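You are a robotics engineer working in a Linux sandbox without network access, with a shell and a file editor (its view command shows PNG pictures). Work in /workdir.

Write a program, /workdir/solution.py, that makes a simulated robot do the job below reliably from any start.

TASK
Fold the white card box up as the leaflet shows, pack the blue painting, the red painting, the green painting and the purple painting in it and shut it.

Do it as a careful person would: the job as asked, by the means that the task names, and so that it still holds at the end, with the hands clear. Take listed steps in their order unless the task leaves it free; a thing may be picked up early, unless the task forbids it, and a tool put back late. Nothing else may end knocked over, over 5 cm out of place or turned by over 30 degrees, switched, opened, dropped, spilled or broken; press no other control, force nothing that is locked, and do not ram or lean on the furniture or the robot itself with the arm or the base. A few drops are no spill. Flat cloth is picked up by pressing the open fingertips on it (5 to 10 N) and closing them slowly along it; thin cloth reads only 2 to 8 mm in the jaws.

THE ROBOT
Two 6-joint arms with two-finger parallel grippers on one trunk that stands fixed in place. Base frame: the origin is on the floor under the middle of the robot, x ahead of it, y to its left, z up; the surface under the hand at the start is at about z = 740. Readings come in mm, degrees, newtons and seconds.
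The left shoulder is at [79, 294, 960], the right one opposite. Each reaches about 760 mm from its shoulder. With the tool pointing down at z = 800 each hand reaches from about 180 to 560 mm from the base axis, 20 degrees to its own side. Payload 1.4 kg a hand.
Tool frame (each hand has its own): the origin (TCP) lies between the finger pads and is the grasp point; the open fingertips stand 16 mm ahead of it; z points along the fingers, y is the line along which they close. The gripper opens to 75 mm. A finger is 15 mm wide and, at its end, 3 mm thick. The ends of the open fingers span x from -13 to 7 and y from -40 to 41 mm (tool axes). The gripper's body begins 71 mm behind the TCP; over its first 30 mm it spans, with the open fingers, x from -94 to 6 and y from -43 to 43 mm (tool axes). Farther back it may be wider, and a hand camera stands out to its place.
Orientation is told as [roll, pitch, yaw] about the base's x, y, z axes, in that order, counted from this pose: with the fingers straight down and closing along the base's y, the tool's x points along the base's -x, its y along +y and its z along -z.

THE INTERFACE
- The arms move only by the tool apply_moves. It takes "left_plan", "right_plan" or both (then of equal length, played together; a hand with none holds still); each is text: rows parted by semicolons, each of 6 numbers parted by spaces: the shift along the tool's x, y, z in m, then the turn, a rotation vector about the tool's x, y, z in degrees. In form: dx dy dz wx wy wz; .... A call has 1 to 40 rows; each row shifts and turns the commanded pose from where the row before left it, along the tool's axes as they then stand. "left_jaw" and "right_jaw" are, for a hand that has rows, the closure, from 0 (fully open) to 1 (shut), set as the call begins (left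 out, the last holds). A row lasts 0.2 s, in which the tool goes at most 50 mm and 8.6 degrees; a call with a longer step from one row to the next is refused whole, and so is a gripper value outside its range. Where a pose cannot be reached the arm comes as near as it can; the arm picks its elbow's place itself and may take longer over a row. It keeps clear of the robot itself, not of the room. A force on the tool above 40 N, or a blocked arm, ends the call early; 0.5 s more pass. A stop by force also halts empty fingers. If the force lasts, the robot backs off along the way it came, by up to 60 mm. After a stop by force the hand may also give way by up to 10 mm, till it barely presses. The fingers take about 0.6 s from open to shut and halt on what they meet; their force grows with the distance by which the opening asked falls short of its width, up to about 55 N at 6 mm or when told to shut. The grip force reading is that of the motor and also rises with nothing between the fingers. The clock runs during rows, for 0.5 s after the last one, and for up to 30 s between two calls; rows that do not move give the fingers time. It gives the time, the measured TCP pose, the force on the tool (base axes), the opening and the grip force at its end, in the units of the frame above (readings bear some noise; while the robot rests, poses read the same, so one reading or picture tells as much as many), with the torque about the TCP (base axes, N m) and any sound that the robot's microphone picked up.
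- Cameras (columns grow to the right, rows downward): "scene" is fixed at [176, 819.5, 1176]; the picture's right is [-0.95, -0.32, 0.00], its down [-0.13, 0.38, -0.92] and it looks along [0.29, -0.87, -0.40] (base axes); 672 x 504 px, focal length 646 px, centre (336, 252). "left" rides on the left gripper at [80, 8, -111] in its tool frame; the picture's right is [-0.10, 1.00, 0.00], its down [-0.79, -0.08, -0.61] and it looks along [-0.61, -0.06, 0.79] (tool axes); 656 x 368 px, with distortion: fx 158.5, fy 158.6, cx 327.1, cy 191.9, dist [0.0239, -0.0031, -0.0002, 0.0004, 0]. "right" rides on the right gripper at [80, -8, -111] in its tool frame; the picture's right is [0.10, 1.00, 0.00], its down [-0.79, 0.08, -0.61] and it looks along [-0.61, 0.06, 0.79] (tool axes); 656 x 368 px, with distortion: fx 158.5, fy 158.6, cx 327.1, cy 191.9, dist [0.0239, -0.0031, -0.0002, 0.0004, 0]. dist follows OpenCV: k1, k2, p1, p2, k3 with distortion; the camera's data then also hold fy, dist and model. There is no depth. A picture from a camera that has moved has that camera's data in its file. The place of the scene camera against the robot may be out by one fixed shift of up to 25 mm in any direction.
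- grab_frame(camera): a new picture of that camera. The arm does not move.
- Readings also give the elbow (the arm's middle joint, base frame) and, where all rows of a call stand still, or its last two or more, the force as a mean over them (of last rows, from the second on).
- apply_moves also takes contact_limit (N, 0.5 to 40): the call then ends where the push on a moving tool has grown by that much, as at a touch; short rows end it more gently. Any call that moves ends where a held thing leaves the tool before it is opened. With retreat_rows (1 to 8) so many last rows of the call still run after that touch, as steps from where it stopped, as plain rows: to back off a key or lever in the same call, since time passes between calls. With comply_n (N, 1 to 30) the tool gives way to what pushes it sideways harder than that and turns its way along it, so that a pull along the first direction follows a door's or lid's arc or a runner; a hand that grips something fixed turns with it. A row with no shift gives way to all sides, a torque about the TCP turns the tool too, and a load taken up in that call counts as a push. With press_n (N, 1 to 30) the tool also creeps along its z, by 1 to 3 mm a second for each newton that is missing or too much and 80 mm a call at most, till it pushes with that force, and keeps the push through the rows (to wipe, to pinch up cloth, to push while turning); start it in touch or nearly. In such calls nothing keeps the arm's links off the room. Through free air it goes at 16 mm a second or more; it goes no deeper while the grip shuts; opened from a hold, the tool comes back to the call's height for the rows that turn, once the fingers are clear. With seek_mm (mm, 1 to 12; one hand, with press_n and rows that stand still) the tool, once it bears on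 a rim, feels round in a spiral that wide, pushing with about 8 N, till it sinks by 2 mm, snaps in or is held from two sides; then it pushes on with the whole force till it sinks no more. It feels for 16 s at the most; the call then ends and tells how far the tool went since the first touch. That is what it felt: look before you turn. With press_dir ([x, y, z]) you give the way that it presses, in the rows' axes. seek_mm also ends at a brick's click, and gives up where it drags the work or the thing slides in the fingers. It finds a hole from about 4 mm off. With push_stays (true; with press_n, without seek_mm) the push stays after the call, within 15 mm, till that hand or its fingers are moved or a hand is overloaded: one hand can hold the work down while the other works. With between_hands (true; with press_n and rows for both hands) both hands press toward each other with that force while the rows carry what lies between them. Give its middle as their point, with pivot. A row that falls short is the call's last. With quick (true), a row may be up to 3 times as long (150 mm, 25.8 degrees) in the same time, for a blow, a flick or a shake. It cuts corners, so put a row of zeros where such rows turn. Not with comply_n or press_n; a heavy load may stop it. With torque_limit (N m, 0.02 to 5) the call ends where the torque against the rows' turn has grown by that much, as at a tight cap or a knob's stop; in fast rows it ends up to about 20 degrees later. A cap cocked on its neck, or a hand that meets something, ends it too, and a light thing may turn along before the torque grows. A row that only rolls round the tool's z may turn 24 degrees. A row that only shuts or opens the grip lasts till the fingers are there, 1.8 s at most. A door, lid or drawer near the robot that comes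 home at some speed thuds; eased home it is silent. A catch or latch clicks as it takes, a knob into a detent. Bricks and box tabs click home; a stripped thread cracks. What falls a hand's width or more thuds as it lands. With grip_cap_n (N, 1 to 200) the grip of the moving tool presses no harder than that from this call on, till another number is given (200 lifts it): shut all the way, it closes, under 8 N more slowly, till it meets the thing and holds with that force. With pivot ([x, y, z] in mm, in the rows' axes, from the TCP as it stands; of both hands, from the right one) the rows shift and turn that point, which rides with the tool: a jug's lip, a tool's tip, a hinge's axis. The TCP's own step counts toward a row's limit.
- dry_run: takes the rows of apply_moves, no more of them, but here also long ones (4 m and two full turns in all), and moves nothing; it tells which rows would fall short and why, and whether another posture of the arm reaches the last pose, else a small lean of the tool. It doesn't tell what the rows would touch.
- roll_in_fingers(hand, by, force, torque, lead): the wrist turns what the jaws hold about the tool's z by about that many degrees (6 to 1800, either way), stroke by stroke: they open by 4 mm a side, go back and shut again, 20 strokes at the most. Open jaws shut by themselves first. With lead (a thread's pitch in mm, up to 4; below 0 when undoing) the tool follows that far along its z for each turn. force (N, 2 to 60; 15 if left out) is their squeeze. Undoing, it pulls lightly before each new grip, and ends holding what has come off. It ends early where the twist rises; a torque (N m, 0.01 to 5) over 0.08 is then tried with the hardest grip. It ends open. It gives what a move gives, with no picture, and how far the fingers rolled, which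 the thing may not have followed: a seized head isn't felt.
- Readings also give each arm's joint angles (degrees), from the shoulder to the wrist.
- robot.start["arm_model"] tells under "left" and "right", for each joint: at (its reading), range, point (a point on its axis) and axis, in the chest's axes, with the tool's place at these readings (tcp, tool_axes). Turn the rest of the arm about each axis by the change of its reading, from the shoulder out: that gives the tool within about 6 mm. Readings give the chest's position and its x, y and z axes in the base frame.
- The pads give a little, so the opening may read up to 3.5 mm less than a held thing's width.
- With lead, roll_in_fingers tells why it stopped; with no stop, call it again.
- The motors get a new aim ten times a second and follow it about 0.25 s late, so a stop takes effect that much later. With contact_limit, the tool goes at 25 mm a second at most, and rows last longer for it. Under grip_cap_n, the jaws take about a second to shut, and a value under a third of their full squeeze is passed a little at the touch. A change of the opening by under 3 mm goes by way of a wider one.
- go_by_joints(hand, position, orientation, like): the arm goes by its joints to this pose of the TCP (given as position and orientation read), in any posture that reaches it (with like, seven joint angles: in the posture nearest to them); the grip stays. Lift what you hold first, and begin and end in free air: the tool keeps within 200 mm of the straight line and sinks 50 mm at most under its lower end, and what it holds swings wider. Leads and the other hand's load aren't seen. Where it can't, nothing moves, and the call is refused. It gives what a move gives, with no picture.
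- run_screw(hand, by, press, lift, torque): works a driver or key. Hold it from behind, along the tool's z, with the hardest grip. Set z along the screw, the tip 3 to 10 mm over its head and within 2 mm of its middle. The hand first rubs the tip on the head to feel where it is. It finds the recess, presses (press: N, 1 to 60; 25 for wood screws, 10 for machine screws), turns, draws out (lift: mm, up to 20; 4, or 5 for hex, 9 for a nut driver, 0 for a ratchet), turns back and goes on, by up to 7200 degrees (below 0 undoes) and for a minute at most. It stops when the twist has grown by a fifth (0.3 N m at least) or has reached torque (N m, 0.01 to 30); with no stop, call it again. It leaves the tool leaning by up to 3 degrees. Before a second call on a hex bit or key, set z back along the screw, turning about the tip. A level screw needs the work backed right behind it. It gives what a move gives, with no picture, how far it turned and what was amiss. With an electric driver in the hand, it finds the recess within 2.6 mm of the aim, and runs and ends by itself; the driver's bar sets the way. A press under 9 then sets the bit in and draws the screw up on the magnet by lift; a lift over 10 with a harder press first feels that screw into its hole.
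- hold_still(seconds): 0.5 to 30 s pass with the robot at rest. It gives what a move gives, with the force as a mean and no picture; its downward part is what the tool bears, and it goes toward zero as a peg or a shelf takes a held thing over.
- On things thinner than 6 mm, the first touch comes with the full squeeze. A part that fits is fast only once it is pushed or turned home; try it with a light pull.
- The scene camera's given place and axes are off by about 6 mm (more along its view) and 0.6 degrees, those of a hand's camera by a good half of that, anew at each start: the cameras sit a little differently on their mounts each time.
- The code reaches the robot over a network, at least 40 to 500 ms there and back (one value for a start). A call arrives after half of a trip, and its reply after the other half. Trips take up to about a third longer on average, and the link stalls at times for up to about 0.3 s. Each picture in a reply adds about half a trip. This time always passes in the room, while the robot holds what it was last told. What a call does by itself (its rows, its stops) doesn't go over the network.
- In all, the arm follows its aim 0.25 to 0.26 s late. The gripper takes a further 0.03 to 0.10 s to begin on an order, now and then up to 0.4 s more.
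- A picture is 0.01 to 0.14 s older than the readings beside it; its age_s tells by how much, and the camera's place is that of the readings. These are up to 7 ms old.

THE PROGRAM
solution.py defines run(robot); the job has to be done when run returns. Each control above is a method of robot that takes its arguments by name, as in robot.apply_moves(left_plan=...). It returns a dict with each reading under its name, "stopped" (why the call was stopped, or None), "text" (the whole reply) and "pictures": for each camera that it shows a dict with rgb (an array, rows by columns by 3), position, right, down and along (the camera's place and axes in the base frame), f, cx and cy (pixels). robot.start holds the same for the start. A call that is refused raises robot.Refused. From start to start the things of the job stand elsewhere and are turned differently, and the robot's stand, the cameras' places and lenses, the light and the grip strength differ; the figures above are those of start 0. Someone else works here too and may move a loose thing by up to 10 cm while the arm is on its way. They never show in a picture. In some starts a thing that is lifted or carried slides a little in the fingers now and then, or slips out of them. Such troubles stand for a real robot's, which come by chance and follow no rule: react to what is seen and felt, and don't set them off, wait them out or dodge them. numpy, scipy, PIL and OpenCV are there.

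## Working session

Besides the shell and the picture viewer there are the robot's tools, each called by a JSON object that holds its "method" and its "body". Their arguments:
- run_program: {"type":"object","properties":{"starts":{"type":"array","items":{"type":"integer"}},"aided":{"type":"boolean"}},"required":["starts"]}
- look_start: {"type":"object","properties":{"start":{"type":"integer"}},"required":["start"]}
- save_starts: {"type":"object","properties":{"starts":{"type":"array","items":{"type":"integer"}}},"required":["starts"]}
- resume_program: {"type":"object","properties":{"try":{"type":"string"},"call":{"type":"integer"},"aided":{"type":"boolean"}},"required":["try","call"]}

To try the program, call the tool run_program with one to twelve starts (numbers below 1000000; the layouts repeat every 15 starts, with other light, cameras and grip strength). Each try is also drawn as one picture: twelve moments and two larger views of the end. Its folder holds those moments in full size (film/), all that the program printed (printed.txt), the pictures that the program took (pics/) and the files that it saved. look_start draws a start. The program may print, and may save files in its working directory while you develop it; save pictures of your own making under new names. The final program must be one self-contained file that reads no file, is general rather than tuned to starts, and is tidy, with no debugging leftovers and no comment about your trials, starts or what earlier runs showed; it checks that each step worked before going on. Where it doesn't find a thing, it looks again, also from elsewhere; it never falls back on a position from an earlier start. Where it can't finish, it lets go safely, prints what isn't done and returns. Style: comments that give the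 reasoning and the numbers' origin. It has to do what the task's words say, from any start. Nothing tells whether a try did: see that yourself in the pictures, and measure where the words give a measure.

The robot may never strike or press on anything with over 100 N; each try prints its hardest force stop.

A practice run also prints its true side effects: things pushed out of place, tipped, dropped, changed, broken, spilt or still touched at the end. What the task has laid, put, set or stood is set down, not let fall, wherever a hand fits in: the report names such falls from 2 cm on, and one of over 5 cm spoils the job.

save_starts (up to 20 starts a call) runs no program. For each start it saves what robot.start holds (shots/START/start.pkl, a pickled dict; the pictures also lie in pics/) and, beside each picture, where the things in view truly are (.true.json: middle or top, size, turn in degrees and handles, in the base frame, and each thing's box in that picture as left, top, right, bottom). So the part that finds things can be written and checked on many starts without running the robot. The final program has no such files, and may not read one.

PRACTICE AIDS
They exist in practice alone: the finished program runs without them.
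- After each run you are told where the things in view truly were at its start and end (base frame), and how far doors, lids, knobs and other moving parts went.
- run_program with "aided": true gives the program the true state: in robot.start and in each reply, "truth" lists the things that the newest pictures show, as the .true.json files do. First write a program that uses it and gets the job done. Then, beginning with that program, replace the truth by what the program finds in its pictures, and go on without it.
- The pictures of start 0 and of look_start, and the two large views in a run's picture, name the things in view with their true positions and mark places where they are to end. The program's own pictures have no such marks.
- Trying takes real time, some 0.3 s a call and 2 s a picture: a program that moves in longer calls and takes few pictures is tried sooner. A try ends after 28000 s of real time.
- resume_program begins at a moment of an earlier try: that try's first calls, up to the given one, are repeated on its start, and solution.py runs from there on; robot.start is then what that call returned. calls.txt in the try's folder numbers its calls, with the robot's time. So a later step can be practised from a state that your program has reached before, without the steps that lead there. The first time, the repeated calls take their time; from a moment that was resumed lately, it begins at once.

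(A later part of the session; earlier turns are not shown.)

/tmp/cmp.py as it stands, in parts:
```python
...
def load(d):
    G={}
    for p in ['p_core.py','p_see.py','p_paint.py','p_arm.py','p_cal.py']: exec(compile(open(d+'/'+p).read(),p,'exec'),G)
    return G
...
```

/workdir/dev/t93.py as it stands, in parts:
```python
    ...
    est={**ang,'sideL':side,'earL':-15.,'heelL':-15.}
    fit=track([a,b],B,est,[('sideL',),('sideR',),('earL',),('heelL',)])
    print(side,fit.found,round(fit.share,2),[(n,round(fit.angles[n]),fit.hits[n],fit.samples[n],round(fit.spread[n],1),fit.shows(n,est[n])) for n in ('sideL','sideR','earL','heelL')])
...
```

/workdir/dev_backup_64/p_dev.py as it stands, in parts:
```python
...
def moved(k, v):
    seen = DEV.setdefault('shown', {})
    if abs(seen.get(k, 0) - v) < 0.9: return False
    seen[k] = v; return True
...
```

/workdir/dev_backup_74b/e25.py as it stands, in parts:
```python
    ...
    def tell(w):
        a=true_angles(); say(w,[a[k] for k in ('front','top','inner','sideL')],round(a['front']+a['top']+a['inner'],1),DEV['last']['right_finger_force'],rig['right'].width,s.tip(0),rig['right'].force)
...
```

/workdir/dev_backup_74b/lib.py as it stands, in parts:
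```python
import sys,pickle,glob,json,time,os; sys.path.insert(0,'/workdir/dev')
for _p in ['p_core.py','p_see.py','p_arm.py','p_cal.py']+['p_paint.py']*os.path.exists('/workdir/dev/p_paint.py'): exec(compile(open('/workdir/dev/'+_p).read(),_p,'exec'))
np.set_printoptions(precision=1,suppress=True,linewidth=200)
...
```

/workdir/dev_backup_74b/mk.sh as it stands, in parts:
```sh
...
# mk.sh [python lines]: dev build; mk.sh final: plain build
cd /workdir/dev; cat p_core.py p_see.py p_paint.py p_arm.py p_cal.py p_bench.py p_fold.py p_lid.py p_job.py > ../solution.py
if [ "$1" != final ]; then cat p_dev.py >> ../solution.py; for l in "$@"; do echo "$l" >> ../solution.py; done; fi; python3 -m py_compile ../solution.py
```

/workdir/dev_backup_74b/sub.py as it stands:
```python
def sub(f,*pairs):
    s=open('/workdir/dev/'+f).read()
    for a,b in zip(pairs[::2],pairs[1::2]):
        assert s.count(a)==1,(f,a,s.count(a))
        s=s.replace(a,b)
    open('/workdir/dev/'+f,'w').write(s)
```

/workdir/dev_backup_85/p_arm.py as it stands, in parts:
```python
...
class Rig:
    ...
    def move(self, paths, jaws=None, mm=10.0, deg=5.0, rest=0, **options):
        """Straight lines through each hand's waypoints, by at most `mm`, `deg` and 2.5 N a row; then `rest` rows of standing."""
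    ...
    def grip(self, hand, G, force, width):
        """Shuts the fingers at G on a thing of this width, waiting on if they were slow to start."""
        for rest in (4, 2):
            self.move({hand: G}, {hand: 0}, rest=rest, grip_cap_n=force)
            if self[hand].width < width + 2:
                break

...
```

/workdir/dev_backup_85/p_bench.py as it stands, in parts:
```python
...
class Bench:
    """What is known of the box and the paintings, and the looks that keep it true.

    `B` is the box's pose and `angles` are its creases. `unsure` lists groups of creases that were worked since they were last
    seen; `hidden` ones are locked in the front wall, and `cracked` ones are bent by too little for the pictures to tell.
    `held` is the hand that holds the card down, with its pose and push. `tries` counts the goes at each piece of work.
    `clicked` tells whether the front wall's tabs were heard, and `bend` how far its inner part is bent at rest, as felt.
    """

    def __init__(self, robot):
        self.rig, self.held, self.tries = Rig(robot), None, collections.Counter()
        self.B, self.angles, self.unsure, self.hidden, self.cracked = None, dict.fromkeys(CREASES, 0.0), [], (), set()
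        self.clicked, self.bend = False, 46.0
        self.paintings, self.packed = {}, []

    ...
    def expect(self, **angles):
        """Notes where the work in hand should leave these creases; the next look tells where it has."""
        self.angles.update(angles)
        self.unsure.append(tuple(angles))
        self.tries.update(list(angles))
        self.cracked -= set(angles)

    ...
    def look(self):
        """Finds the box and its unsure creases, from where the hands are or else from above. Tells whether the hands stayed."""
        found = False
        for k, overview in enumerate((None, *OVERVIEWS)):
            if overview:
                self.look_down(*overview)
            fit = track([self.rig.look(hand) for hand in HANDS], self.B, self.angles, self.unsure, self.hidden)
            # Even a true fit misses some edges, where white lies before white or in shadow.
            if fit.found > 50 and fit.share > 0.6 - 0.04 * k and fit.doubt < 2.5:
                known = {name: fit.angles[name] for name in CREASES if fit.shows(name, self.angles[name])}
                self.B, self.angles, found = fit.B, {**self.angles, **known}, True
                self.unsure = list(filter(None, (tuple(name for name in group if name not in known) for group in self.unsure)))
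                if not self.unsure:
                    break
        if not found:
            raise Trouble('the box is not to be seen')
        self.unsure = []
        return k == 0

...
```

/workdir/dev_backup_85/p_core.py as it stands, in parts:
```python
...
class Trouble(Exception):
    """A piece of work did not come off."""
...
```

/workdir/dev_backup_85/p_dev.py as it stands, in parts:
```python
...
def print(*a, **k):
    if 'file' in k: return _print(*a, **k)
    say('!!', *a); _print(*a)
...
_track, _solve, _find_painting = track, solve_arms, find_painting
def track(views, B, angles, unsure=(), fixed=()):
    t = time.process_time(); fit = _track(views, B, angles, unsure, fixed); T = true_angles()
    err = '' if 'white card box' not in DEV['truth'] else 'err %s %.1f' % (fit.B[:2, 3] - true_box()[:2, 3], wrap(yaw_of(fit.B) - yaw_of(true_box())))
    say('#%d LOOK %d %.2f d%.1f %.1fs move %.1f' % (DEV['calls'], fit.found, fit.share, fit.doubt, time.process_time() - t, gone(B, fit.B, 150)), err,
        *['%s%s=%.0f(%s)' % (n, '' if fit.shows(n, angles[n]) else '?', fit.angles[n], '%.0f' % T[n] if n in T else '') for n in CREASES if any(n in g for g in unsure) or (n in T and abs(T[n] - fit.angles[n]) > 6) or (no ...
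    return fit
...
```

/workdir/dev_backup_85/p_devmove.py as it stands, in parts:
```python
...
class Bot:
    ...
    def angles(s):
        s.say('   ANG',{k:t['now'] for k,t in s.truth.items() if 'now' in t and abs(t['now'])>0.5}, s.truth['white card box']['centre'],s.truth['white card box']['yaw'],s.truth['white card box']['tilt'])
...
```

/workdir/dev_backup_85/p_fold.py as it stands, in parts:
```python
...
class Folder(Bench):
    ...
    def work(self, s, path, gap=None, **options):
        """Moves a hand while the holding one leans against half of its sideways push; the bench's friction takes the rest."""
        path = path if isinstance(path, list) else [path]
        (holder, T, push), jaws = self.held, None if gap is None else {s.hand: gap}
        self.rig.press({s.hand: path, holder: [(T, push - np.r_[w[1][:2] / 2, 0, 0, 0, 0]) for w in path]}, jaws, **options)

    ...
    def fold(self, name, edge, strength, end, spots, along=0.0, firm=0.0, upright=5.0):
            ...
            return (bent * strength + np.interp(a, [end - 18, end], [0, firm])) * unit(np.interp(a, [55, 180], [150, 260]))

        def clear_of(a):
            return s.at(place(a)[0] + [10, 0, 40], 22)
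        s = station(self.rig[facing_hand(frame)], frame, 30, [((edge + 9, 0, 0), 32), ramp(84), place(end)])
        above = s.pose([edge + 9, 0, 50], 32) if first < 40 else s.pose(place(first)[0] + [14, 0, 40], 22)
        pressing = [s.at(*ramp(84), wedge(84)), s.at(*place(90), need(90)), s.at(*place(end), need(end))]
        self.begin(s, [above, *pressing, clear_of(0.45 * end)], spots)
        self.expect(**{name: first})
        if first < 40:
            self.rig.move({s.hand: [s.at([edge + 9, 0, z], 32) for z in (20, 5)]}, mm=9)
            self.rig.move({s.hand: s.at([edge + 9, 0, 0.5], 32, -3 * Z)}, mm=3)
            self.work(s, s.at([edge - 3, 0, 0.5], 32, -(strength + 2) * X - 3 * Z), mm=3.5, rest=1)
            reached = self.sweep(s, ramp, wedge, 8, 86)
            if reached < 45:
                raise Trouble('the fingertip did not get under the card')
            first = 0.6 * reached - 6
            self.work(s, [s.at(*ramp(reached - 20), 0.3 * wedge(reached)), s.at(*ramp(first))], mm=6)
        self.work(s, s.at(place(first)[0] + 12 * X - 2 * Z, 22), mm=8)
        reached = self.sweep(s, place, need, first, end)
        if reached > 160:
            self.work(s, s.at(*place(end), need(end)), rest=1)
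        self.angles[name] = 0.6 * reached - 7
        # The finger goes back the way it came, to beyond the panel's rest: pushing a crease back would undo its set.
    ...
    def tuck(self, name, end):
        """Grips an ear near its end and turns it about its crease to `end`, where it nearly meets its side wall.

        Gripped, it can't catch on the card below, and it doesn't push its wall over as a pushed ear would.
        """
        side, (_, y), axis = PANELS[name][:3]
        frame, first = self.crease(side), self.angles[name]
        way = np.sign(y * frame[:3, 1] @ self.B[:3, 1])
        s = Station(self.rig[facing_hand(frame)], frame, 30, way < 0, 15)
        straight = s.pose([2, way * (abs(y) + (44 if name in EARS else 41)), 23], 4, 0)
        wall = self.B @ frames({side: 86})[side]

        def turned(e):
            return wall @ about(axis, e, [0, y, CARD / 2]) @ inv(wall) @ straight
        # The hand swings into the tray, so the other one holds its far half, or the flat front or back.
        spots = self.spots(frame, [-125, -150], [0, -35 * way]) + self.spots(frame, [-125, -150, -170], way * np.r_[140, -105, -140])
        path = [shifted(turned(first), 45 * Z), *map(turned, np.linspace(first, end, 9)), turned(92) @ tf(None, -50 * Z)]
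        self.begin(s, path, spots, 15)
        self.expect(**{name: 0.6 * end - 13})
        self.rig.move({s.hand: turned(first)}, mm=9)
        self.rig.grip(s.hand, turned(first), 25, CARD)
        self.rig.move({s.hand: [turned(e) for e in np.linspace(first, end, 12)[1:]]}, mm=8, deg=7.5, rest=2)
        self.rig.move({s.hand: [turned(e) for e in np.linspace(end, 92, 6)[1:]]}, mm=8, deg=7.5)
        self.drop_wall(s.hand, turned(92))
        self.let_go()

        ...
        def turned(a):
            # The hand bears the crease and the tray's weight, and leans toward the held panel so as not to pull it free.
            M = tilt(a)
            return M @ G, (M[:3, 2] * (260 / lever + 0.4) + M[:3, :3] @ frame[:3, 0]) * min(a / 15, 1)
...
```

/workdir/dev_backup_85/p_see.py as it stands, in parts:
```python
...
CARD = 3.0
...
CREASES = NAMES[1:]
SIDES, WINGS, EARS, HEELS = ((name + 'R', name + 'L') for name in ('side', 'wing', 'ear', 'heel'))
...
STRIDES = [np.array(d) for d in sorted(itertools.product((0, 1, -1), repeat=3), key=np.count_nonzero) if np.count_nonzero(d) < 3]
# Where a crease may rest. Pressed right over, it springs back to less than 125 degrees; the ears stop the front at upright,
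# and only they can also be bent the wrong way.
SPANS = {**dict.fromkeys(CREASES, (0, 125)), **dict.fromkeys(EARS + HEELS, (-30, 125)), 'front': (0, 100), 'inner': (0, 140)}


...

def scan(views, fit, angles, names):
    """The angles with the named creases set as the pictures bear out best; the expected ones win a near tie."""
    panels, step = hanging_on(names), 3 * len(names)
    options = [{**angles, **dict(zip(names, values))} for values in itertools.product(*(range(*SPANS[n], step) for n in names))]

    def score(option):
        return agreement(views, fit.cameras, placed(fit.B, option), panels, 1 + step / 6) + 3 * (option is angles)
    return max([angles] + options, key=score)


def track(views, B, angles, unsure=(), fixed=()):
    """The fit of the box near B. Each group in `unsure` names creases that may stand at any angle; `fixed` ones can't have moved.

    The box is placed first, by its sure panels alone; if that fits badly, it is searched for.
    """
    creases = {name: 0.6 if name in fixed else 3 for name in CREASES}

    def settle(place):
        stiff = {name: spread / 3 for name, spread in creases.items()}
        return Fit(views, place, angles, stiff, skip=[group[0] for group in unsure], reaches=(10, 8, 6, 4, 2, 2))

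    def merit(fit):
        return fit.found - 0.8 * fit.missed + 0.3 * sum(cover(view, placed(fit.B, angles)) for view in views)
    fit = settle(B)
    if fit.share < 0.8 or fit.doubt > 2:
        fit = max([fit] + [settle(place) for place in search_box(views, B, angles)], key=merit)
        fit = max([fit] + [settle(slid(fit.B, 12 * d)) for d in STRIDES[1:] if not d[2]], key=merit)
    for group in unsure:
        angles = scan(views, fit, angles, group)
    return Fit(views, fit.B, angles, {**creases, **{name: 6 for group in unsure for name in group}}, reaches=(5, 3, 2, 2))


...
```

```bash
cd /workdir/dev; grep -h "^#[0-9]* tuck:" ../runs/08[45]_start*/log.txt ../runs/07[1235]_start*/log.txt | grep -o "^#[0-9]* tuck:[a-zA-Z]* [lr]\[[^]]*\] e\[[^]]*\] F\[[^]]*\] w[-0-9]*" | python3 -c "
import sys,re,collections
c=collections.Counter()
for l in sys.stdin:
    m=re.match(r'#\d+ tuck:(\w+) ([lr])\[(.*?)\].* w(-?\d+)',l); z=int(m[3].split()[2]); w=int(m[4])
    if 15<z<34 and w<8 and not (w==0 and 0): c[(m[1][:-1],'work' if (m[1][-1]=='R')==(m[2]=='r') else 'hold',w)]+=1
print(sorted(c.items()))"
python3 - <<'E'
import pickle,glob,numpy as np
w=[];e=[]
for f in glob.glob('/workdir/runs/085_start6*/snap_*.pkl'):
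    d=pickle.load(open(f,'rb')); e+=[x for x in d['widths'].values() if x<4]
print('empty shut readings',len(e),np.percentile(e,[0,5,50,95,100]))
E
PYTHONPATH=. python3 - <<'E'
from sub import sub
sub('p_see.py','''# Where a crease may rest. Pressed right over, it springs back to less than 125 degrees; the ears stop the front at upright,
# and only they can also be bent the wrong way.
SPANS = {**dict.fromkeys(CREASES, (0, 125)), **dict.fromkeys(EARS + HEELS, (-30, 125)), 'front': (0, 100), 'inner': (0, 140)}
''','''# Where a crease may rest. Pressed right over, it springs back to less than 125 degrees; the ears stop the front at upright.
# Until an ear is gripped it can only be bent the wrong way, however much the floor's slots may look like its edges.
SPANS = {**dict.fromkeys(CREASES, (0, 125)), **dict.fromkeys(EARS + HEELS, (-60, 15)), 'front': (0, 100), 'inner': (0, 140)}
''',
'''def scan(views, fit, angles, names):''','''def scan(views, fit, angles, names, spans):''',
'''range(*SPANS[n], step)''','''range(*spans[n], step)''',
'''def track(views, B, angles, unsure=(), fixed=()):
    """The fit of the box near B. Each group in `unsure` names creases that may stand at any angle; `fixed` ones can't have moved.

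    The box is placed first, by its sure panels alone; if that fits badly, it is searched for.
''','''def track(views, B, angles, unsure, fixed, spans):
    """The fit of the box near B. The groups of creases in `unsure` may stand anywhere in their spans; `fixed` ones haven't moved.

    The box is placed first, by its sure panels alone; if that fits badly, it is searched for.
''',
'''scan(views, fit, angles, group)''','''scan(views, fit, angles, group, spans)''')
sub('p_bench.py','''self.B, self.angles, self.unsure, self.hidden)''','''self.B, self.angles, self.unsure, self.hidden, self.spans)''',
'''    seen; `hidden` ones are locked in the front wall, and `cracked` ones are bent by too little for the pictures to tell.
    `held` is the hand that holds the card down, with its pose and push. `tries` counts the goes at each piece of work.
''','''    seen, and `spans` tells where they may rest; `hidden` ones are locked in the front wall, and `cracked` ones are bent by too
    little for the pictures to tell.
    `held` is the hand that holds the card down, with its pose and push. `tries` counts the goes at each piece of work.
''',
'''        self.clicked, self.bend = False, 46.0
''','''        self.spans, self.clicked, self.bend = dict(SPANS), False, 46.0
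''')
sub('p_fold.py','''        self.expect(**{name: 0.6 * end - 13})
        self.rig.move({s.hand: turned(first)}, mm=9)
        self.rig.grip(s.hand, turned(first), 25, CARD)
''','''        self.expect(**{name: first})
        self.rig.move({s.hand: turned(first)}, mm=9)
        self.rig.grip(s.hand, turned(first), 25, CARD)
        # At this squeeze the card reads about 2 mm between the pads, and empty fingers read 0.
        if s.arm.width < 0.8:
            raise Trouble('the ear is not in the fingers')
        self.angles[name], self.spans[name] = 0.6 * end - 13, (SPANS[name][0], 125)
''')
sub('p_dev.py','''def track(views, B, angles, unsure=(), fixed=()):''','''def track(views, B, angles, unsure, fixed, spans):''','''_track(views, B, angles, unsure, fixed)''','''_track(views, B, angles, unsure, fixed, spans)''')
E
grep -n "track" mock.py m1.py | cut -c1-200; cat m1.py | cut -c1-200; awk 'length>133' p_see.py p_bench.py p_fold.py
python3 - <<'E'
import sys; sys.path.insert(0,'/workdir/dev')
from lib import *
import __main__; __main__.View=View
E
```

```text
[(('ear', 'hold', 0), 119), (('ear', 'work', 0), 21), (('ear', 'work', 2), 330), (('ear', 'work', 3), 1), (('ear', 'work', 4), 2), (('ear', 'work', 5), 3), (('heel', 'hold', 0), 118), (('heel', 'work', 0), 18), (('heel', 'work', 2), 220), (('heel', 'work', 3), 111), (('heel', 'work', 4), 4), (('heel', 'work', 5), 1)]
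empty shut readings 508 [0. 0. 0. 0. 2.]
# m1.py: clearances of single skills at given places, on the mock robot
import os,sys
src=open('/workdir/dev/mock.py').read().split("if len(sys.argv)>2")[0]; sys.argv=['x','0']; exec(src)
def trial(place,angles,f):
    job=G['Job'](G['Spy'](M())); DEV['min']={}; job.B=flat_pose(*place); job.angles.update(angles); job.paintings={}
    for h in HANDS: job.rig[h].told=PARK[h]; job.rig[h].aim=job.rig[h].q=inverse(h,PARK[h])[0]
    try: f(job)
    except Trouble as e: return str(e)
    xmax=max(ap(T,r)[:,0].max() for T,r in zip(placed(flat_pose(*place),angles),RIMS))
    return 'xmax %.0f '%xmax+'; '.join('%s h%.0f t%.0f tr%.0f j%.0f r%.0f'%(k,*v) for k,v in DEV['min'].items())
print=_print
```

```bash
cd /workdir/dev; sed -i "s/\[('sideL',),('sideR',),('earL',),('heelL',)\])/[('sideL',),('sideR',),('earL',),('heelL',)],(),SPANS)/; /^print(\[(e,round/d" t93.py; python3 t93.py | cut -c1-330; cat mock.py | cut -c1-200
```

```text
202 198 0.95 {'sideR': 85, 'sideL': 89, 'earR': -21, 'earL': -33, 'heelR': -19, 'heelL': -25}
204 208 0.86 {'sideR': 84, 'sideL': 90, 'earR': -21, 'earL': -25, 'heelR': -21, 'heelL': -26}
80 387 0.86 [('sideL', 89, np.int64(59), np.int64(59), np.float64(0.4), np.True_), ('sideR', 84, np.int64(49), np.int64(50), np.float64(0.4), np.True_), ('earL', -33, np.int64(21), np.int64(43), np.float64(0.6), np.False_), ('heelL', -34, np.int64(18), np.int64(25), np.float64(1.4), np.True_)]
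83 388 0.86 [('sideL', 89, np.int64(59), np.int64(59), np.float64(0.4), np.True_), ('sideR', 84, np.int64(49), np.int64(50), np.float64(0.4), np.True_), ('earL', -33, np.int64(21), np.int64(43), np.float64(0.6), np.False_), ('heelL', -34, np.int64(18), np.int64(25), np.float64(1.4), np.True_)]
86 387 0.86 [('sideL', 89, np.int64(59), np.int64(59), np.float64(0.4), np.True_), ('sideR', 84, np.int64(49), np.int64(50), np.float64(0.4), np.True_), ('earL', -33, np.int64(21), np.int64(43), np.float64(0.6), np.False_), ('heelL', -34, np.int64(18), np.int64(25), np.float64(1.4), np.True_)]
89 388 0.86 [('sideL', 89, np.int64(59), np.int64(59), np.float64(0.4), np.True_), ('sideR', 84, np.int64(49), np.int64(50), np.float64(0.4), np.True_), ('earL', -33, np.int64(21), np.int64(43), np.float64(0.6), np.False_), ('heelL', -34, np.int64(18), np.int64(25), np.float64(1.4), np.True_)]
# offline: runs solution.py against a robot that lands exactly on its aim, with perfect eyes; prints the least clearances
import os,sys,pickle,glob,json,time,numpy as np
st=int(sys.argv[1]); os.makedirs('/tmp/mock%d'%st,exist_ok=True); os.chdir('/tmp/mock%d'%st)
G={'__name__':'sol'}; exec(compile(open('/workdir/solution.py').read(),'solution.py','exec'),G); globals().update({k:v for k,v in G.items() if k not in ('__name__',)})
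T={t['name']:t for f in glob.glob('/workdir/shots/%d/pics/*.true.json'%st) for t in json.load(open(f))['things']}
off=[float(v) for v in sys.argv[3:6]] or [0,0,0]
tp=lambda n: slid(flat_pose(*T[n]['centre'][:2],T[n]['yaw']),off if n[0]=='w' else [0,0,0])
class M:
    Refused=RuntimeError
    start=pickle.load(open('/workdir/shots/%d/start.pkl'%st,'rb')); w={'left':75,'right':75}; t=0
    def rep(s):
        rig=DEV['job'].rig; r={'time_s':s.t,'text':'time_s click','stopped':None,'pictures':s.start['pictures']}
        for h in HANDS:
            P=forward(h,rig[h].aim)[0]
            r[h+'_position']=P[:3,3]-TIP*P[:3,2]; r[h+'_orientation']=Rotation.from_matrix(P[:3,:3]@DOWN).as_euler('xyz',degrees=True)
            r[h+'_wrist_force']=-rig[h].push[:3]; r[h+'_torque']=[0,0,0]; r[h+'_gripper_width']=max(s.w[h],46*DEV['tag'].startswith('shift'),10*DEV['tag'].startswith('roll'))
        return r
    def apply_moves(s,**k):
        s.t+=0.5+0.2*max(len(k.get(h+'_plan','').split(';')) for h in HANDS)
        for h in s.w:
            if h+'_jaw' in k: s.w[h]=75*(1-k[h+'_jaw'])
        return s.rep()
    def grab_frame(s,camera): return s.rep()
    def go_by_joints(s,**k): return s.rep()
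DEV['mock']=True
def look(job): job.unsure=[]; return True
Bench.look=look
def fake_survey(rig,B):
    for hand, postures in (('left', SURVEY), ('right', SURVEY), ('left', SURVEY[:1])):
        s, middle = SIGN[hand], ap(B, [0, 10, 0]); R = rot(Z, np.degrees(np.arctan2(*(middle - arm_base(hand))[1::-1])))
        rig.fly({other(hand): PARK[other(hand)]})
        for ahead, aside, height, turn, pitch, roll in postures: rig.fly({hand: rig.reachable(hand, tf(R, middle) @ tool([ahead, s * aside, height], s * turn, pitch, s * roll), PARK[other(hand)])})
def cal(job):
    DEV['tag']='cal'; job.B=tp('white card box'); fake_survey(job.rig,job.B); job.paintings={c:tp(c+' painting') for c in HUES}
Job.calibrate=cal
def sight(job,hand,colour,P,within): job.paintings[colour]=P; return P
Packer.sight=sight
if len(sys.argv)>2 and sys.argv[2]!='-': DEV['until']=sys.argv[2]
t=time.time(); G['run'](M())
bad=[(k,v) for k,v in DEV.get('min',{}).items() if os.environ.get('ALL') or v[0]<12 or v[1]<12 or v[2]<10 or v[3]<2 or v[4]<0]
print=_print
print('start',st,'sim %.0f cpu %.0f'%(DEV['t'],time.time()-t),'; '.join('%s h%.0f t%.0f tr%.0f j%.0f r%.0f'%(k,*v) for k,v in bad))
```

```bash
cd /workdir/dev; ls; cat mk.sh; diff -r /workdir/dev_backup_85 /workdir/dev | grep -v '^Only' | head -200
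```

```text
e1.py
e10.py
e11.py
e12.py
e13.py
e14.py
e15.py
e16.py
e17.py
e18.py
e19.py
e2.py
e20.py
e21.py
e22.py
e23.py
e24.py
e25.py
e26.py
e27.py
e28.py
e29.py
e3.py
e30.py
e31.py
e32.py
e33.py
e34.py
e35.py
e4.py
e5.py
e6.py
e7.py
e8.py
e9.py
fit2.py
fit_outline.py
fitcol.py
folds.py
kin.py
lg.sh
lib.py
m1.py
mk.sh
mock.py
old_see.py
opt.py
ortho.py
ov.py
p_arm.py
p_bench.py
p_cal.py
p_core.py
p_dev.py
p_devmove.py
p_fold.py
p_job.py
p_lid.py
p_paint.py
p_script.py
p_see.py
probe.py
sheet.py
snaps.py
spheres.npy
sub.py
sum.sh
t93.py
t_col.py
t_dbg.py
t_dz.py
t_ear.py
t_fit.py
t_late.py
t_look.py
t_p.py
t_paint.py
t_shows.py
t_track.py
#!/bin/bash
# mk.sh [python lines]: dev build; mk.sh final: plain build
cd /workdir/dev; cat p_core.py p_see.py p_paint.py p_arm.py p_cal.py p_bench.py p_fold.py p_lid.py p_job.py > ../solution.py
if [ "$1" != final ]; then cat p_dev.py >> ../solution.py; for l in "$@"; do echo "$l" >> ../solution.py; done; fi; python3 -m py_compile ../solution.py
diff -r /workdir/dev_backup_85/p_bench.py /workdir/dev/p_bench.py
17c17,18
<     seen; `hidden` ones are locked in the front wall, and `cracked` ones are bent by too little for the pictures to tell.
---
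>     seen, and `spans` tells where they may rest; `hidden` ones are locked in the front wall, and `cracked` ones are bent by too
>     little for the pictures to tell.
25c26
<         self.clicked, self.bend = False, 46.0
---
>         self.spans, self.clicked, self.bend = dict(SPANS), False, 46.0
59c60
<             fit = track([self.rig.look(hand) for hand in HANDS], self.B, self.angles, self.unsure, self.hidden)
---
>             fit = track([self.rig.look(hand) for hand in HANDS], self.B, self.angles, self.unsure, self.hidden, self.spans)
diff -r /workdir/dev_backup_85/p_dev.py /workdir/dev/p_dev.py
77,78c77,78
< def track(views, B, angles, unsure=(), fixed=()):
<     t = time.process_time(); fit = _track(views, B, angles, unsure, fixed); T = true_angles()
---
> def track(views, B, angles, unsure, fixed, spans):
>     t = time.process_time(); fit = _track(views, B, angles, unsure, fixed, spans); T = true_angles()
diff -r /workdir/dev_backup_85/p_fold.py /workdir/dev/p_fold.py
247c247
<         self.expect(**{name: 0.6 * end - 13})
---
>         self.expect(**{name: first})
249a250,253
>         # At this squeeze the card reads about 2 mm between the pads, and empty fingers read 0.
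>         if s.arm.width < 0.8:
>             raise Trouble('the ear is not in the fingers')
>         self.angles[name], self.spans[name] = 0.6 * end - 13, (SPANS[name][0], 125)
diff -r /workdir/dev_backup_85/p_see.py /workdir/dev/p_see.py
356,358c356,358
< # Where a crease may rest. Pressed right over, it springs back to less than 125 degrees; the ears stop the front at upright,
< # and only they can also be bent the wrong way.
< SPANS = {**dict.fromkeys(CREASES, (0, 125)), **dict.fromkeys(EARS + HEELS, (-30, 125)), 'front': (0, 100), 'inner': (0, 140)}
---
> # Where a crease may rest. Pressed right over, it springs back to less than 125 degrees; the ears stop the front at upright.
> # Until an ear is gripped it can only be bent the wrong way, however much the floor's slots may look like its edges.
> SPANS = {**dict.fromkeys(CREASES, (0, 125)), **dict.fromkeys(EARS + HEELS, (-60, 15)), 'front': (0, 100), 'inner': (0, 140)}
381c381
< def scan(views, fit, angles, names):
---
> def scan(views, fit, angles, names, spans):
384c384
<     options = [{**angles, **dict(zip(names, values))} for values in itertools.product(*(range(*SPANS[n], step) for n in names))]
---
>     options = [{**angles, **dict(zip(names, values))} for values in itertools.product(*(range(*spans[n], step) for n in names))]
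391,392c391,392
< def track(views, B, angles, unsure=(), fixed=()):
<     """The fit of the box near B. Each group in `unsure` names creases that may stand at any angle; `fixed` ones can't have moved.
---
> def track(views, B, angles, unsure, fixed, spans):
>     """The fit of the box near B. The groups of creases in `unsure` may stand anywhere in their spans; `fixed` ones haven't moved.
409c409
<         angles = scan(views, fit, angles, group)
---
>         angles = scan(views, fit, angles, group, spans)
```

```bash
cd /workdir; ls runs | tail -50; grep -n "def tuck" -A75 dev/p_fold.py
```

```text
075_start62
075_start63
075_start64
076_start48
077_start48
078_start48
079_start48
080_start48
081_start48
082_start48
083_start48
084_start53
084_start56
084_start58
085_start65
085_start66
085_start67
085_start68
085_start69
085_start70
085_start71
085_start72
085_start73
085_start74
085_start75
085_start76
086_start77
086_start78
086_start79
086_start80
086_start81
086_start82
086_start83
086_start84
086_start85
086_start86
086_start87
086_start88
087_start100
087_start89
087_start90
087_start91
087_start92
087_start93
087_start94
087_start95
087_start96
087_start97
087_start98
087_start99
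229:    def tuck(self, name, end):
230-        """Grips an ear near its end and turns it about its crease to `end`, where it nearly meets its side wall.
231-
232-        Gripped, it can't catch on the card below, and it doesn't push its wall over as a pushed ear would.
233-        """
234-        side, (_, y), axis = PANELS[name][:3]
235-        frame, first = self.crease(side), self.angles[name]
236-        way = np.sign(y * frame[:3, 1] @ self.B[:3, 1])
237-        s = Station(self.rig[facing_hand(frame)], frame, 30, way < 0, 15)
238-        straight = s.pose([2, way * (abs(y) + (44 if name in EARS else 41)), 23], 4, 0)
239-        wall = self.B @ frames({side: 86})[side]
240-
241-        def turned(e):
242-            return wall @ about(axis, e, [0, y, CARD / 2]) @ inv(wall) @ straight
243-        # The hand swings into the tray, so the other one holds its far half, or the flat front or back.
244-        spots = self.spots(frame, [-125, -150], [0, -35 * way]) + self.spots(frame, [-125, -150, -170], way * np.r_[140, -105, -140])
245-        path = [shifted(turned(first), 45 * Z), *map(turned, np.linspace(first, end, 9)), turned(92) @ tf(None, -50 * Z)]
246-        self.begin(s, path, spots, 15)
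247-        self.expect(**{name: first})
248-        self.rig.move({s.hand: turned(first)}, mm=9)
249-        self.rig.grip(s.hand, turned(first), 25, CARD)
250-        # At this squeeze the card reads about 2 mm between the pads, and empty fingers read 0.
251-        if s.arm.width < 0.8:
252-            raise Trouble('the ear is not in the fingers')
253-        self.angles[name], self.spans[name] = 0.6 * end - 13, (SPANS[name][0], 125)
254-        self.rig.move({s.hand: [turned(e) for e in np.linspace(first, end, 12)[1:]]}, mm=8, deg=7.5, rest=2)
255-        self.rig.move({s.hand: [turned(e) for e in np.linspace(end, 92, 6)[1:]]}, mm=8, deg=7.5)
256-        self.drop_wall(s.hand, turned(92))
257-        self.let_go()
258-
259-    def handle(self, moves, hands=HANDS, sides=SIDES, along=0.0):
260-        """The station at a side wall from which an arm best follows these moves of the box, clear of a raised lid; and its room."""
261-        lid = self.standing(names=COVER)
262-
263-        def room(s):
264-            G = s.on_wall()
265-            poses = [shifted(G, 50 * Z), *(M @ G for M in moves), shifted(moves[-1] @ G, 50 * Z)]
266-            return min(*map(s.arm.room, poses), hand_room(G, 0, lid) - 8, hand_room(poses[0], s.gap, lid) - 8)
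267-        options = (Station(self.rig[hand], self.crease(side, along), 36, flip, pitch)
268-                   for hand, side, flip, pitch in itertools.product(hands, sides, (False, True), (0, 12, 24)))
269-        s = max(options, key=lambda s: min(room(s), 25) - 0.4 * s.pitch)
270-        return s, room(s)
271-
272-    def take_wall(self, s):
273-        self.rig.move({s.hand: s.on_wall()}, mm=8)
274-        self.rig.grip(s.hand, s.on_wall(), 20, CARD)
275-
276-    def drop_wall(self, hand, G):
277-        self.rig.move({hand: G}, {hand: 30}, rest=1, grip_cap_n=200)
278-        self.rig.move({hand: G @ tf(None, -50 * Z)}, mm=12)
279-
280-    def drawn_in(self, B):
281-        """This place of the box, drawn back until the card is clear of the leaflet and the racks, which begin at x = 700."""
282-        far = np.vstack(outlines(placed(B, self.angles)))[:, 0].max()
283-        return slid(B, (min(0, 682 - far), 0, 0))
284-
285-    def carry(self, target):
286-        """Slides the box toward the target by a side wall; only half of a wide turn if no arm reaches all the way."""
287-        moves = [np.eye(4)] + [self.drawn_in(blend(self.B, target, k / 6)) @ inv(self.B) for k in range(1, 7)]
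288-        s, room = self.handle(moves, along=-25.0 * (self.angles['back'] > 15))
289-        if room < 5 and abs(wrap(yaw_of(target) - yaw_of(self.B))) > 30:
290-            self.carry(self.drawn_in(blend(self.B, target, 0.5)))
291-            return
292-        self.approach({s.hand: shifted(s.on_wall(), 50 * Z), other(s.hand): PARK[other(s.hand)]}, {s.hand: s.gap})
293-        self.take_wall(s)
294-        # The wall is lifted a little, lest the hand press the box on the bench. What the arm still trails by is then made up.
295-        path = [shifted(M @ s.on_wall(), 6 * Z) for M in moves]
296-        self.rig.move({s.hand: path}, deg=3.5)
297-        self.B, end, aim = target, path[-1], path[-1]
298-        for _ in range(3):
299-            if gone(s.arm.pose, end, 100) < 8:
300-                break
301-            aim = slid(aim, np.clip(0.8 * np.r_[(end - s.arm.pose)[:2, 3], wrap(yaw_of(end) - yaw_of(s.arm.pose))], -8, 8))
302-            self.rig.move({s.hand: aim})
303-        self.B = level_pose(s.arm.pose, inv(target) @ end)
304-        self.drop_wall(s.hand, shifted(aim, -5 * Z))
```

```bash
cd /workdir; ls runs/085_start65; grep -n "tuck" runs/085_start65/log.txt | head -30; sed -n 1,75p dev/p_dev.py
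```

```text
calls.txt
film
film.png
log.txt
pics
printed.txt
snap_001.pkl
snap_002.pkl
snap_005.pkl
snap_007.pkl
snap_009.pkl
snap_011.pkl
snap_013.pkl
snap_015.pkl
snap_017.pkl
snap_020.pkl
snap_022.pkl
snap_024.pkl
snap_026.pkl
snap_028.pkl
snap_030.pkl
snap_032.pkl
snap_035.pkl
snap_036.pkl
snap_037.pkl
snap_038.pkl
snap_039.pkl
snap_041.pkl
snap_054.pkl
snap_056.pkl
snap_066.pkl
snap_068.pkl
snap_077.pkl
snap_079.pkl
snap_089.pkl
snap_091.pkl
snap_092.pkl
snap_097.pkl
snap_098.pkl
snap_100.pkl
snap_101.pkl
snap_116.pkl
snap_117.pkl
snap_119.pkl
snap_120.pkl
snap_135.pkl
snap_136.pkl
snap_138.pkl
snap_139.pkl
snap_162.pkl
snap_163.pkl
snap_165.pkl
snap_166.pkl
snap_190.pkl
snap_191.pkl
snap_194.pkl
snap_195.pkl
snap_197.pkl
snap_198.pkl
snap_204.pkl
snap_205.pkl
snap_207.pkl
snap_208.pkl
snap_214.pkl
snap_215.pkl
snap_217.pkl
snap_218.pkl
snap_229.pkl
snap_230.pkl
snap_232.pkl
snap_233.pkl
snap_244.pkl
snap_245.pkl
snap_248.pkl
snap_249.pkl
snap_251.pkl
snap_252.pkl
snap_258.pkl
snap_259.pkl
snap_261.pkl
snap_262.pkl
snap_273.pkl
snap_274.pkl
snap_276.pkl
snap_277.pkl
snap_288.pkl
snap_289.pkl
snap_291.pkl
snap_292.pkl
snap_298.pkl
snap_299.pkl
snap_301.pkl
snap_302.pkl
snap_315.pkl
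snap_316.pkl
snap_318.pkl
snap_319.pkl
snap_325.pkl
snap_326.pkl
snap_328.pkl
snap_329.pkl
snap_341.pkl
snap_342.pkl
snap_364.pkl
snap_365.pkl
snap_367.pkl
snap_368.pkl
snap_374.pkl
snap_375.pkl
snap_377.pkl
snap_378.pkl
snap_384.pkl
snap_385.pkl
snap_387.pkl
snap_388.pkl
snap_403.pkl
snap_404.pkl
snap_406.pkl
snap_407.pkl
snap_422.pkl
snap_423.pkl
snap_425.pkl
snap_426.pkl
snap_451.pkl
snap_452.pkl
snap_454.pkl
snap_455.pkl
snap_479.pkl
snap_480.pkl
snap_482.pkl
snap_483.pkl
snap_489.pkl
snap_490.pkl
snap_492.pkl
snap_493.pkl
snap_505.pkl
snap_506.pkl
snap_508.pkl
snap_509.pkl
snap_532.pkl
snap_533.pkl
snap_535.pkl
snap_536.pkl
snap_551.pkl
snap_552.pkl
snap_554.pkl
snap_555.pkl
snap_561.pkl
snap_562.pkl
snap_564.pkl
snap_579.pkl
snap_580.pkl
snap_581.pkl
snap_583.pkl
snap_594.pkl
snap_595.pkl
snap_596.pkl
snap_598.pkl
snap_610.pkl
snap_611.pkl
snap_612.pkl
snap_614.pkl
snap_615.pkl
snap_617.pkl
snap_628.pkl
snap_629.pkl
snap_630.pkl
snap_632.pkl
snap_633.pkl
snap_639.pkl
snap_640.pkl
snap_642.pkl
snap_643.pkl
snap_667.pkl
snap_668.pkl
solution.py
st
212:== #215 t364 cpu24 tuck:earR
214:#216 tuck:earR r[111 -112 69] e[2 -1 0] F[-1 1 0] w30 l[-77 -139 64] e[0 0 -1] F[0 0 2] w0 
216:#219 tuck:earR l[-77 -140 8] e[1 0 0] F[0 1 0] w0 
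217:#220 tuck:earR l[-77 -139 5] e[1 0 0] F[0 -1 18] w0 
218:#221 tuck:earR r[109 -114 23] e[0 -1 0] F[0 0 1] w30 
219:#222 tuck:earR r[110 -115 22] e[0 -1 -1] F[0 0 0] w2 sideR=84
220:#223 tuck:earR r[78 -18 26] e[-2 2 0] F[-2 -1 0] w2 sideR=86 earR=163
221:#224 tuck:earR r[43 -65 28] e[-1 -2 -1] F[-1 -1 1] w2 earR=92 front=-2
222:#225 tuck:earR r[43 -66 28] e[-1 -1 0] F[2 0 0] w30 sideR=84 earR=86
223:#226 tuck:earR r[59 -69 74] e[-1 -3 -1] F[-2 0 -1] w30 
224:#227 tuck:earR l[-78 -140 25] e[0 0 0] F[-1 -1 -1] w0 
225:#228 tuck:earR l[-77 -140 75] e[1 0 0] F[1 -1 -1] w0 
227:== #230 t400 cpu28 tuck:heelR
229:#231 tuck:heelR r[105 107 68] e[-2 -2 -1] F[0 0 1] w30 l[-78 -140 63] e[2 1 0] F[0 0 0] w0 
231:#234 tuck:heelR l[-76 -140 7] e[1 -1 1] F[0 1 2] w0 
232:#235 tuck:heelR l[-76 -139 5] e[1 0 1] F[0 0 19] w0 
233:#236 tuck:heelR r[106 112 23] e[-2 0 -1] F[0 0 0] w30 
234:#237 tuck:heelR r[107 112 20] e[0 0 -3] F[1 0 1] w2 heelR=-17
235:#238 tuck:heelR r[80 22 25] e[-10 -1 1] F[-2 -1 -2] w3 heelR=165
236:#239 tuck:heelR r[43 65 28] e[-4 1 0] F[2 0 1] w2 heelR=92 front=-0
237:#240 tuck:heelR r[43 66 28] e[-4 0 0] F[0 0 0] w30 heelR=91
238:#241 tuck:heelR r[61 67 73] e[-2 1 -1] F[-2 0 0] w30 
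239:#242 tuck:heelR l[-77 -139 23] e[0 0 0] F[0 0 -1] w0 
240:#243 tuck:heelR l[-77 -139 73] e[0 0 0] F[0 1 -2] w0 
242:#246 tuck:heelR r[118 89 116] e[-1 0 1] F[-1 0 0] w75 
243:#247 tuck:heelR l[-20 -41 118] e[-1 1 2] F[0 -2 0] w75 
254:== #259 t470 cpu37 tuck:earL
256:#260 tuck:earL l[-111 -111 70] e[1 0 2] F[1 -1 1] w30 r[78 -142 63] e[-2 -1 -2] F[0 -1 1] w0 
258:#263 tuck:earL r[78 -140 8] e[-1 0 0] F[0 1 0] w0 
259:#264 tuck:earL r[78 -140 4] e[-1 0 -1] F[1 0 19] w0 


import pickle, os, re, time, glob, traceback
np.set_printoptions(precision=1, suppress=True, linewidth=250)
LOG = open('log.txt', 'w')
DEV = {'truth': {}, 'calls': 0, 'tag': '', 'job': None, 'fresh': [], 'last': {}, 't': 0}
def say(*a):
    print(re.sub(r'\[ +', '[', re.sub(r' +', ' ', ' '.join(str(round(x, 2) if isinstance(x, float) else x) for x in a))), file=LOG, flush=True)
_print = print
def print(*a, **k):
    if 'file' in k: return _print(*a, **k)
    say('!!', *a); _print(*a)
class Spy:
    def __init__(s, robot):
        s.r = robot; s.start = robot.start; s.Refused = robot.Refused; s.keep(robot.start)
    def keep(s, r):
        for t in r.get('truth', []) or []: DEV['truth'][t['name'].replace('white card box ', '')] = t
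        DEV['fresh'] = [t['name'].replace('white card box ', '') for t in r.get('truth', []) or []]
        if 'left_position' in r: DEV['last'] = r; DEV['t'] = r['time_s']
    def __getattr__(s, k):
        def f(**kw):
            r = getattr(s.r, k)(**kw); DEV['calls'] += 1; s.keep(r)
            if k == 'grab_frame': DEV['pic'] = r['pictures'][kw['camera']]
            return r
        return f
TRUE_NAME = {'front wall': 'front', 'wall top': 'top', 'inner wall': 'inner', 'back wall': 'back', 'lid': 'lid', 'lid flap': 'flap'}
for _s, _t in (('left', 'L'), ('right', 'R')):
    TRUE_NAME.update({_s + ' side': 'side' + _t, _s + ' front ear': 'ear' + _t, _s + ' back ear': 'heel' + _t, _s + ' lid wing': 'wing' + _t})
def true_angles():
    return {TRUE_NAME[k]: t['now'] for k, t in DEV['truth'].items() if 'now' in t and k in TRUE_NAME}
def true_box():
    b = DEV['truth']['white card box']; return tf(rot(Z, b['yaw']), [*b['centre'][:2], TABLE])
def truth_line():
    if 'white card box' not in DEV['truth']: return ''
    seen, out = DEV.setdefault('shown', {}), []
    for k, v in true_angles().items():
        if abs(seen.get(k, 0) - v) >= 0.9: seen[k] = v; out.append('%s=%.0f' % (k, v))
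    for k, b in DEV['truth'].items():
        if k == 'white card box' or 'painting' in k:
            v = np.r_[b['centre'], b['yaw'], b['tilt']]
            if np.abs(v - seen.get(k, 0)).max() > (1.9 if k[0] == 'w' else 4): seen[k] = v; out.append('%s(%.0f %.0f %.0f y%.0f t%.0f)' % (k.split()[-1 if k[0] == 'w' else 0], *v))
    return ' '.join(out)
def wrap_method(cls, name):
    def deco(f):
        old = getattr(cls, name); setattr(cls, name, lambda self, *a, **k: f(old, self, *a, **k))
    return deco
r0 = lambda v: np.round(v).astype(int)
def clearance(rig, qs):
    cmd = {h: q + rig[h].effort(q, p) / STIFFNESS for h, (q, p) in qs.items()}; qs = {h: v[0] for h, v in qs.items()}
    cam = min(ap(forward(h, qs[h])[0], [(105, 0, -108), (-94, 43, -71), (-94, -43, -71)])[:, 2].min() for h in HANDS) - TABLE
    return min(apart(qs), apart(cmd)), cam, min(trunk_room(h, Q[h]) for h in HANDS for Q in (qs, cmd)), min((np.minimum(Q[h] - LIMITS[:, 0], LIMITS[:, 1] - Q[h])).min() for h in HANDS for Q in (qs, cmd)), min(Q[h][2] - 28.8 for h in HANDS for Q in (qs, cmd))
@wrap_method(Rig, 'play')
def _(old, rig, plans, jaws=None, **o):
    job = DEV['job']
    if DEV.get('mock'):
        n = max(len(p) for p in plans.values())
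        g = np.min([clearance(rig, {h: plans[h][min(i, len(plans[h]) - 1)] if h in plans else (rig[h].aim, rig[h].push) for h in HANDS}) for i in list(range(0, n, 2)) + [n - 1]], 0)
        M = DEV.setdefault('min', {}); M[DEV['tag']] = np.minimum(g, M.get(DEV['tag'], 999))
        if g[0] < 12 or g[3] < 2 or g[2] < 10: say('   CLOSE', g, DEV['tag'], [f.name + ':%d' % f.lineno for f in traceback.extract_stack()[-6:-2]])
    try: return old(rig, plans, jaws, **o)
    finally:
        Bi = inv(job.B if job.B is not None else np.eye(4)); R = Bi[:3, :3]
        say('#%d' % DEV['calls'], DEV['tag'], *['%s%s e%s F%s w%.0f' % (h[0], r0(ap(Bi, rig[h].pose[:3, 3])), r0(R @ (rig[h].pose[:3, 3] - rig[h].goal[:3, 3])), r0(R @ rig[h].force), rig[h].width) for h in plans if not (job.held and job.held[0] == h and len(plans) > 1)], truth_line())
        extra = [l for l in DEV['last']['text'].split('\n') if l and not l.startswith(('stops so far', 'time_s', 'left_', 'right_', 'left joints', 'right joints', 'chest'))]
        if extra: say('   TEXT #%d' % DEV['calls'], str(extra)[:260])
@wrap_method(Rig, 'look')
def _(old, rig, hand):
    view, job = old(rig, hand), DEV['job']
    if not DEV.get('mock'):
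        pic = {k: v for k, v in DEV['pic'].items() if k != 'rgb'}; pic['png'] = cv2.imencode('.png', np.asarray(DEV['pic']['rgb']))[1]
        pickle.dump(dict(pic=pic, cam=hand, pose=view.pose, tint=view.tint, tag=DEV['tag'], truth=dict(DEV['truth']), ang=true_angles(), B=job.B, est=dict(job.angles), unsure=list(job.unsure), hidden=job.hidden,
                         links=rig[hand].links, tips={h: rig[h].pose for h in HANDS}, widths={h: rig[h].width for h in HANDS}), open('snap_%03d.pkl' % DEV['calls'], 'wb'))
        line = truth_line()
        if line: say('#%d pic' % DEV['calls'], line)
    return view
```

```bash
cd /workdir; grep -n "def grip" -A22 dev/p_arm.py; head -60 runs/087_start93/calls.txt | cut -c1-200
```

```text
260:    def grip(self, hand, G, force, width):
261-        """Shuts the fingers at G on a thing of this width, waiting on if they were slow to start."""
262-        for rest in (4, 2):
263-            self.move({hand: G}, {hand: 0}, rest=rest, grip_cap_n=force)
264-            if self[hand].width < width + 2:
265-                break
266-
267-    def reachable(self, hand, G, beside=None, room=5):
268-        """G, drawn toward the arm and leant outward until the joints have room, and so has the other arm if it is at `beside`."""
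269-        out = (G[:3, 3] - arm_base(hand)) * [1, 1, 0]
270-        out /= np.linalg.norm(out)
271-        for k in range(30):
272-            T = shifted(about(np.cross(out, Z), min(2.0 * k, 40), G[:3, 3]) @ G, -3.0 * k * out)
273-            q, spare = self[hand].joints(T)
274-            if spare >= room and (beside is None or apart({hand: q, other(hand): self[other(hand)].joints(beside)[0]}) > 20):
275-                return T
276-        return G
277-
278-    def lifted(self, hand, T, height):
279-        return T if T[2, 3] >= height else self.reachable(hand, shifted(T, Z * (height - T[2, 3])), room=0)
280-
281-    def crossing(self, at, goals, over, count):
282-        """The joint angles at which the hands cross from `at` to the goals, no lower than `over`."""
1 0.2 s grab_frame
2 0.7 s grab_frame
3 2.9 s apply_moves
4 5.6 s apply_moves
5 5.8 s grab_frame
6 9.4 s apply_moves
7 9.6 s grab_frame
8 12.6 s apply_moves
9 13.0 s grab_frame
10 15.4 s apply_moves
11 15.6 s grab_frame
12 18.5 s apply_moves
13 18.7 s grab_frame
14 21.7 s apply_moves
15 21.9 s grab_frame
16 26.2 s apply_moves
17 26.4 s grab_frame
18 30.3 s apply_moves
19 34.2 s apply_moves
20 34.4 s grab_frame
21 38.6 s apply_moves
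22 38.8 s grab_frame
23 42.2 s apply_moves
24 42.5 s grab_frame
25 45.0 s apply_moves
26 45.2 s grab_frame
27 48.2 s apply_moves
28 48.4 s grab_frame
29 51.9 s apply_moves
30 52.1 s grab_frame
31 56.6 s apply_moves
32 56.8 s grab_frame
33 62.5 s apply_moves
34 66.2 s apply_moves
35 66.4 s grab_frame
36 67.6 s grab_frame
37 68.0 s grab_frame
38 68.4 s grab_frame
39 68.7 s grab_frame
40 74.3 s apply_moves
41 74.5 s grab_frame
42 76.2 s apply_moves
43 77.1 s apply_moves
44 78.0 s apply_moves
45 79.0 s apply_moves
46 79.9 s apply_moves
47 81.4 s apply_moves
48 83.1 s apply_moves
49 84.4 s apply_moves
50 88.3 s apply_moves
51 90.0 s apply_moves
52 91.1 s apply_moves
53 92.8 s apply_moves
54 93.0 s grab_frame
55 98.7 s apply_moves
56 98.9 s grab_frame
57 100.6 s apply_moves
58 102.2 s apply_moves
59 105.1 s apply_moves
60 106.4 s apply_moves
```

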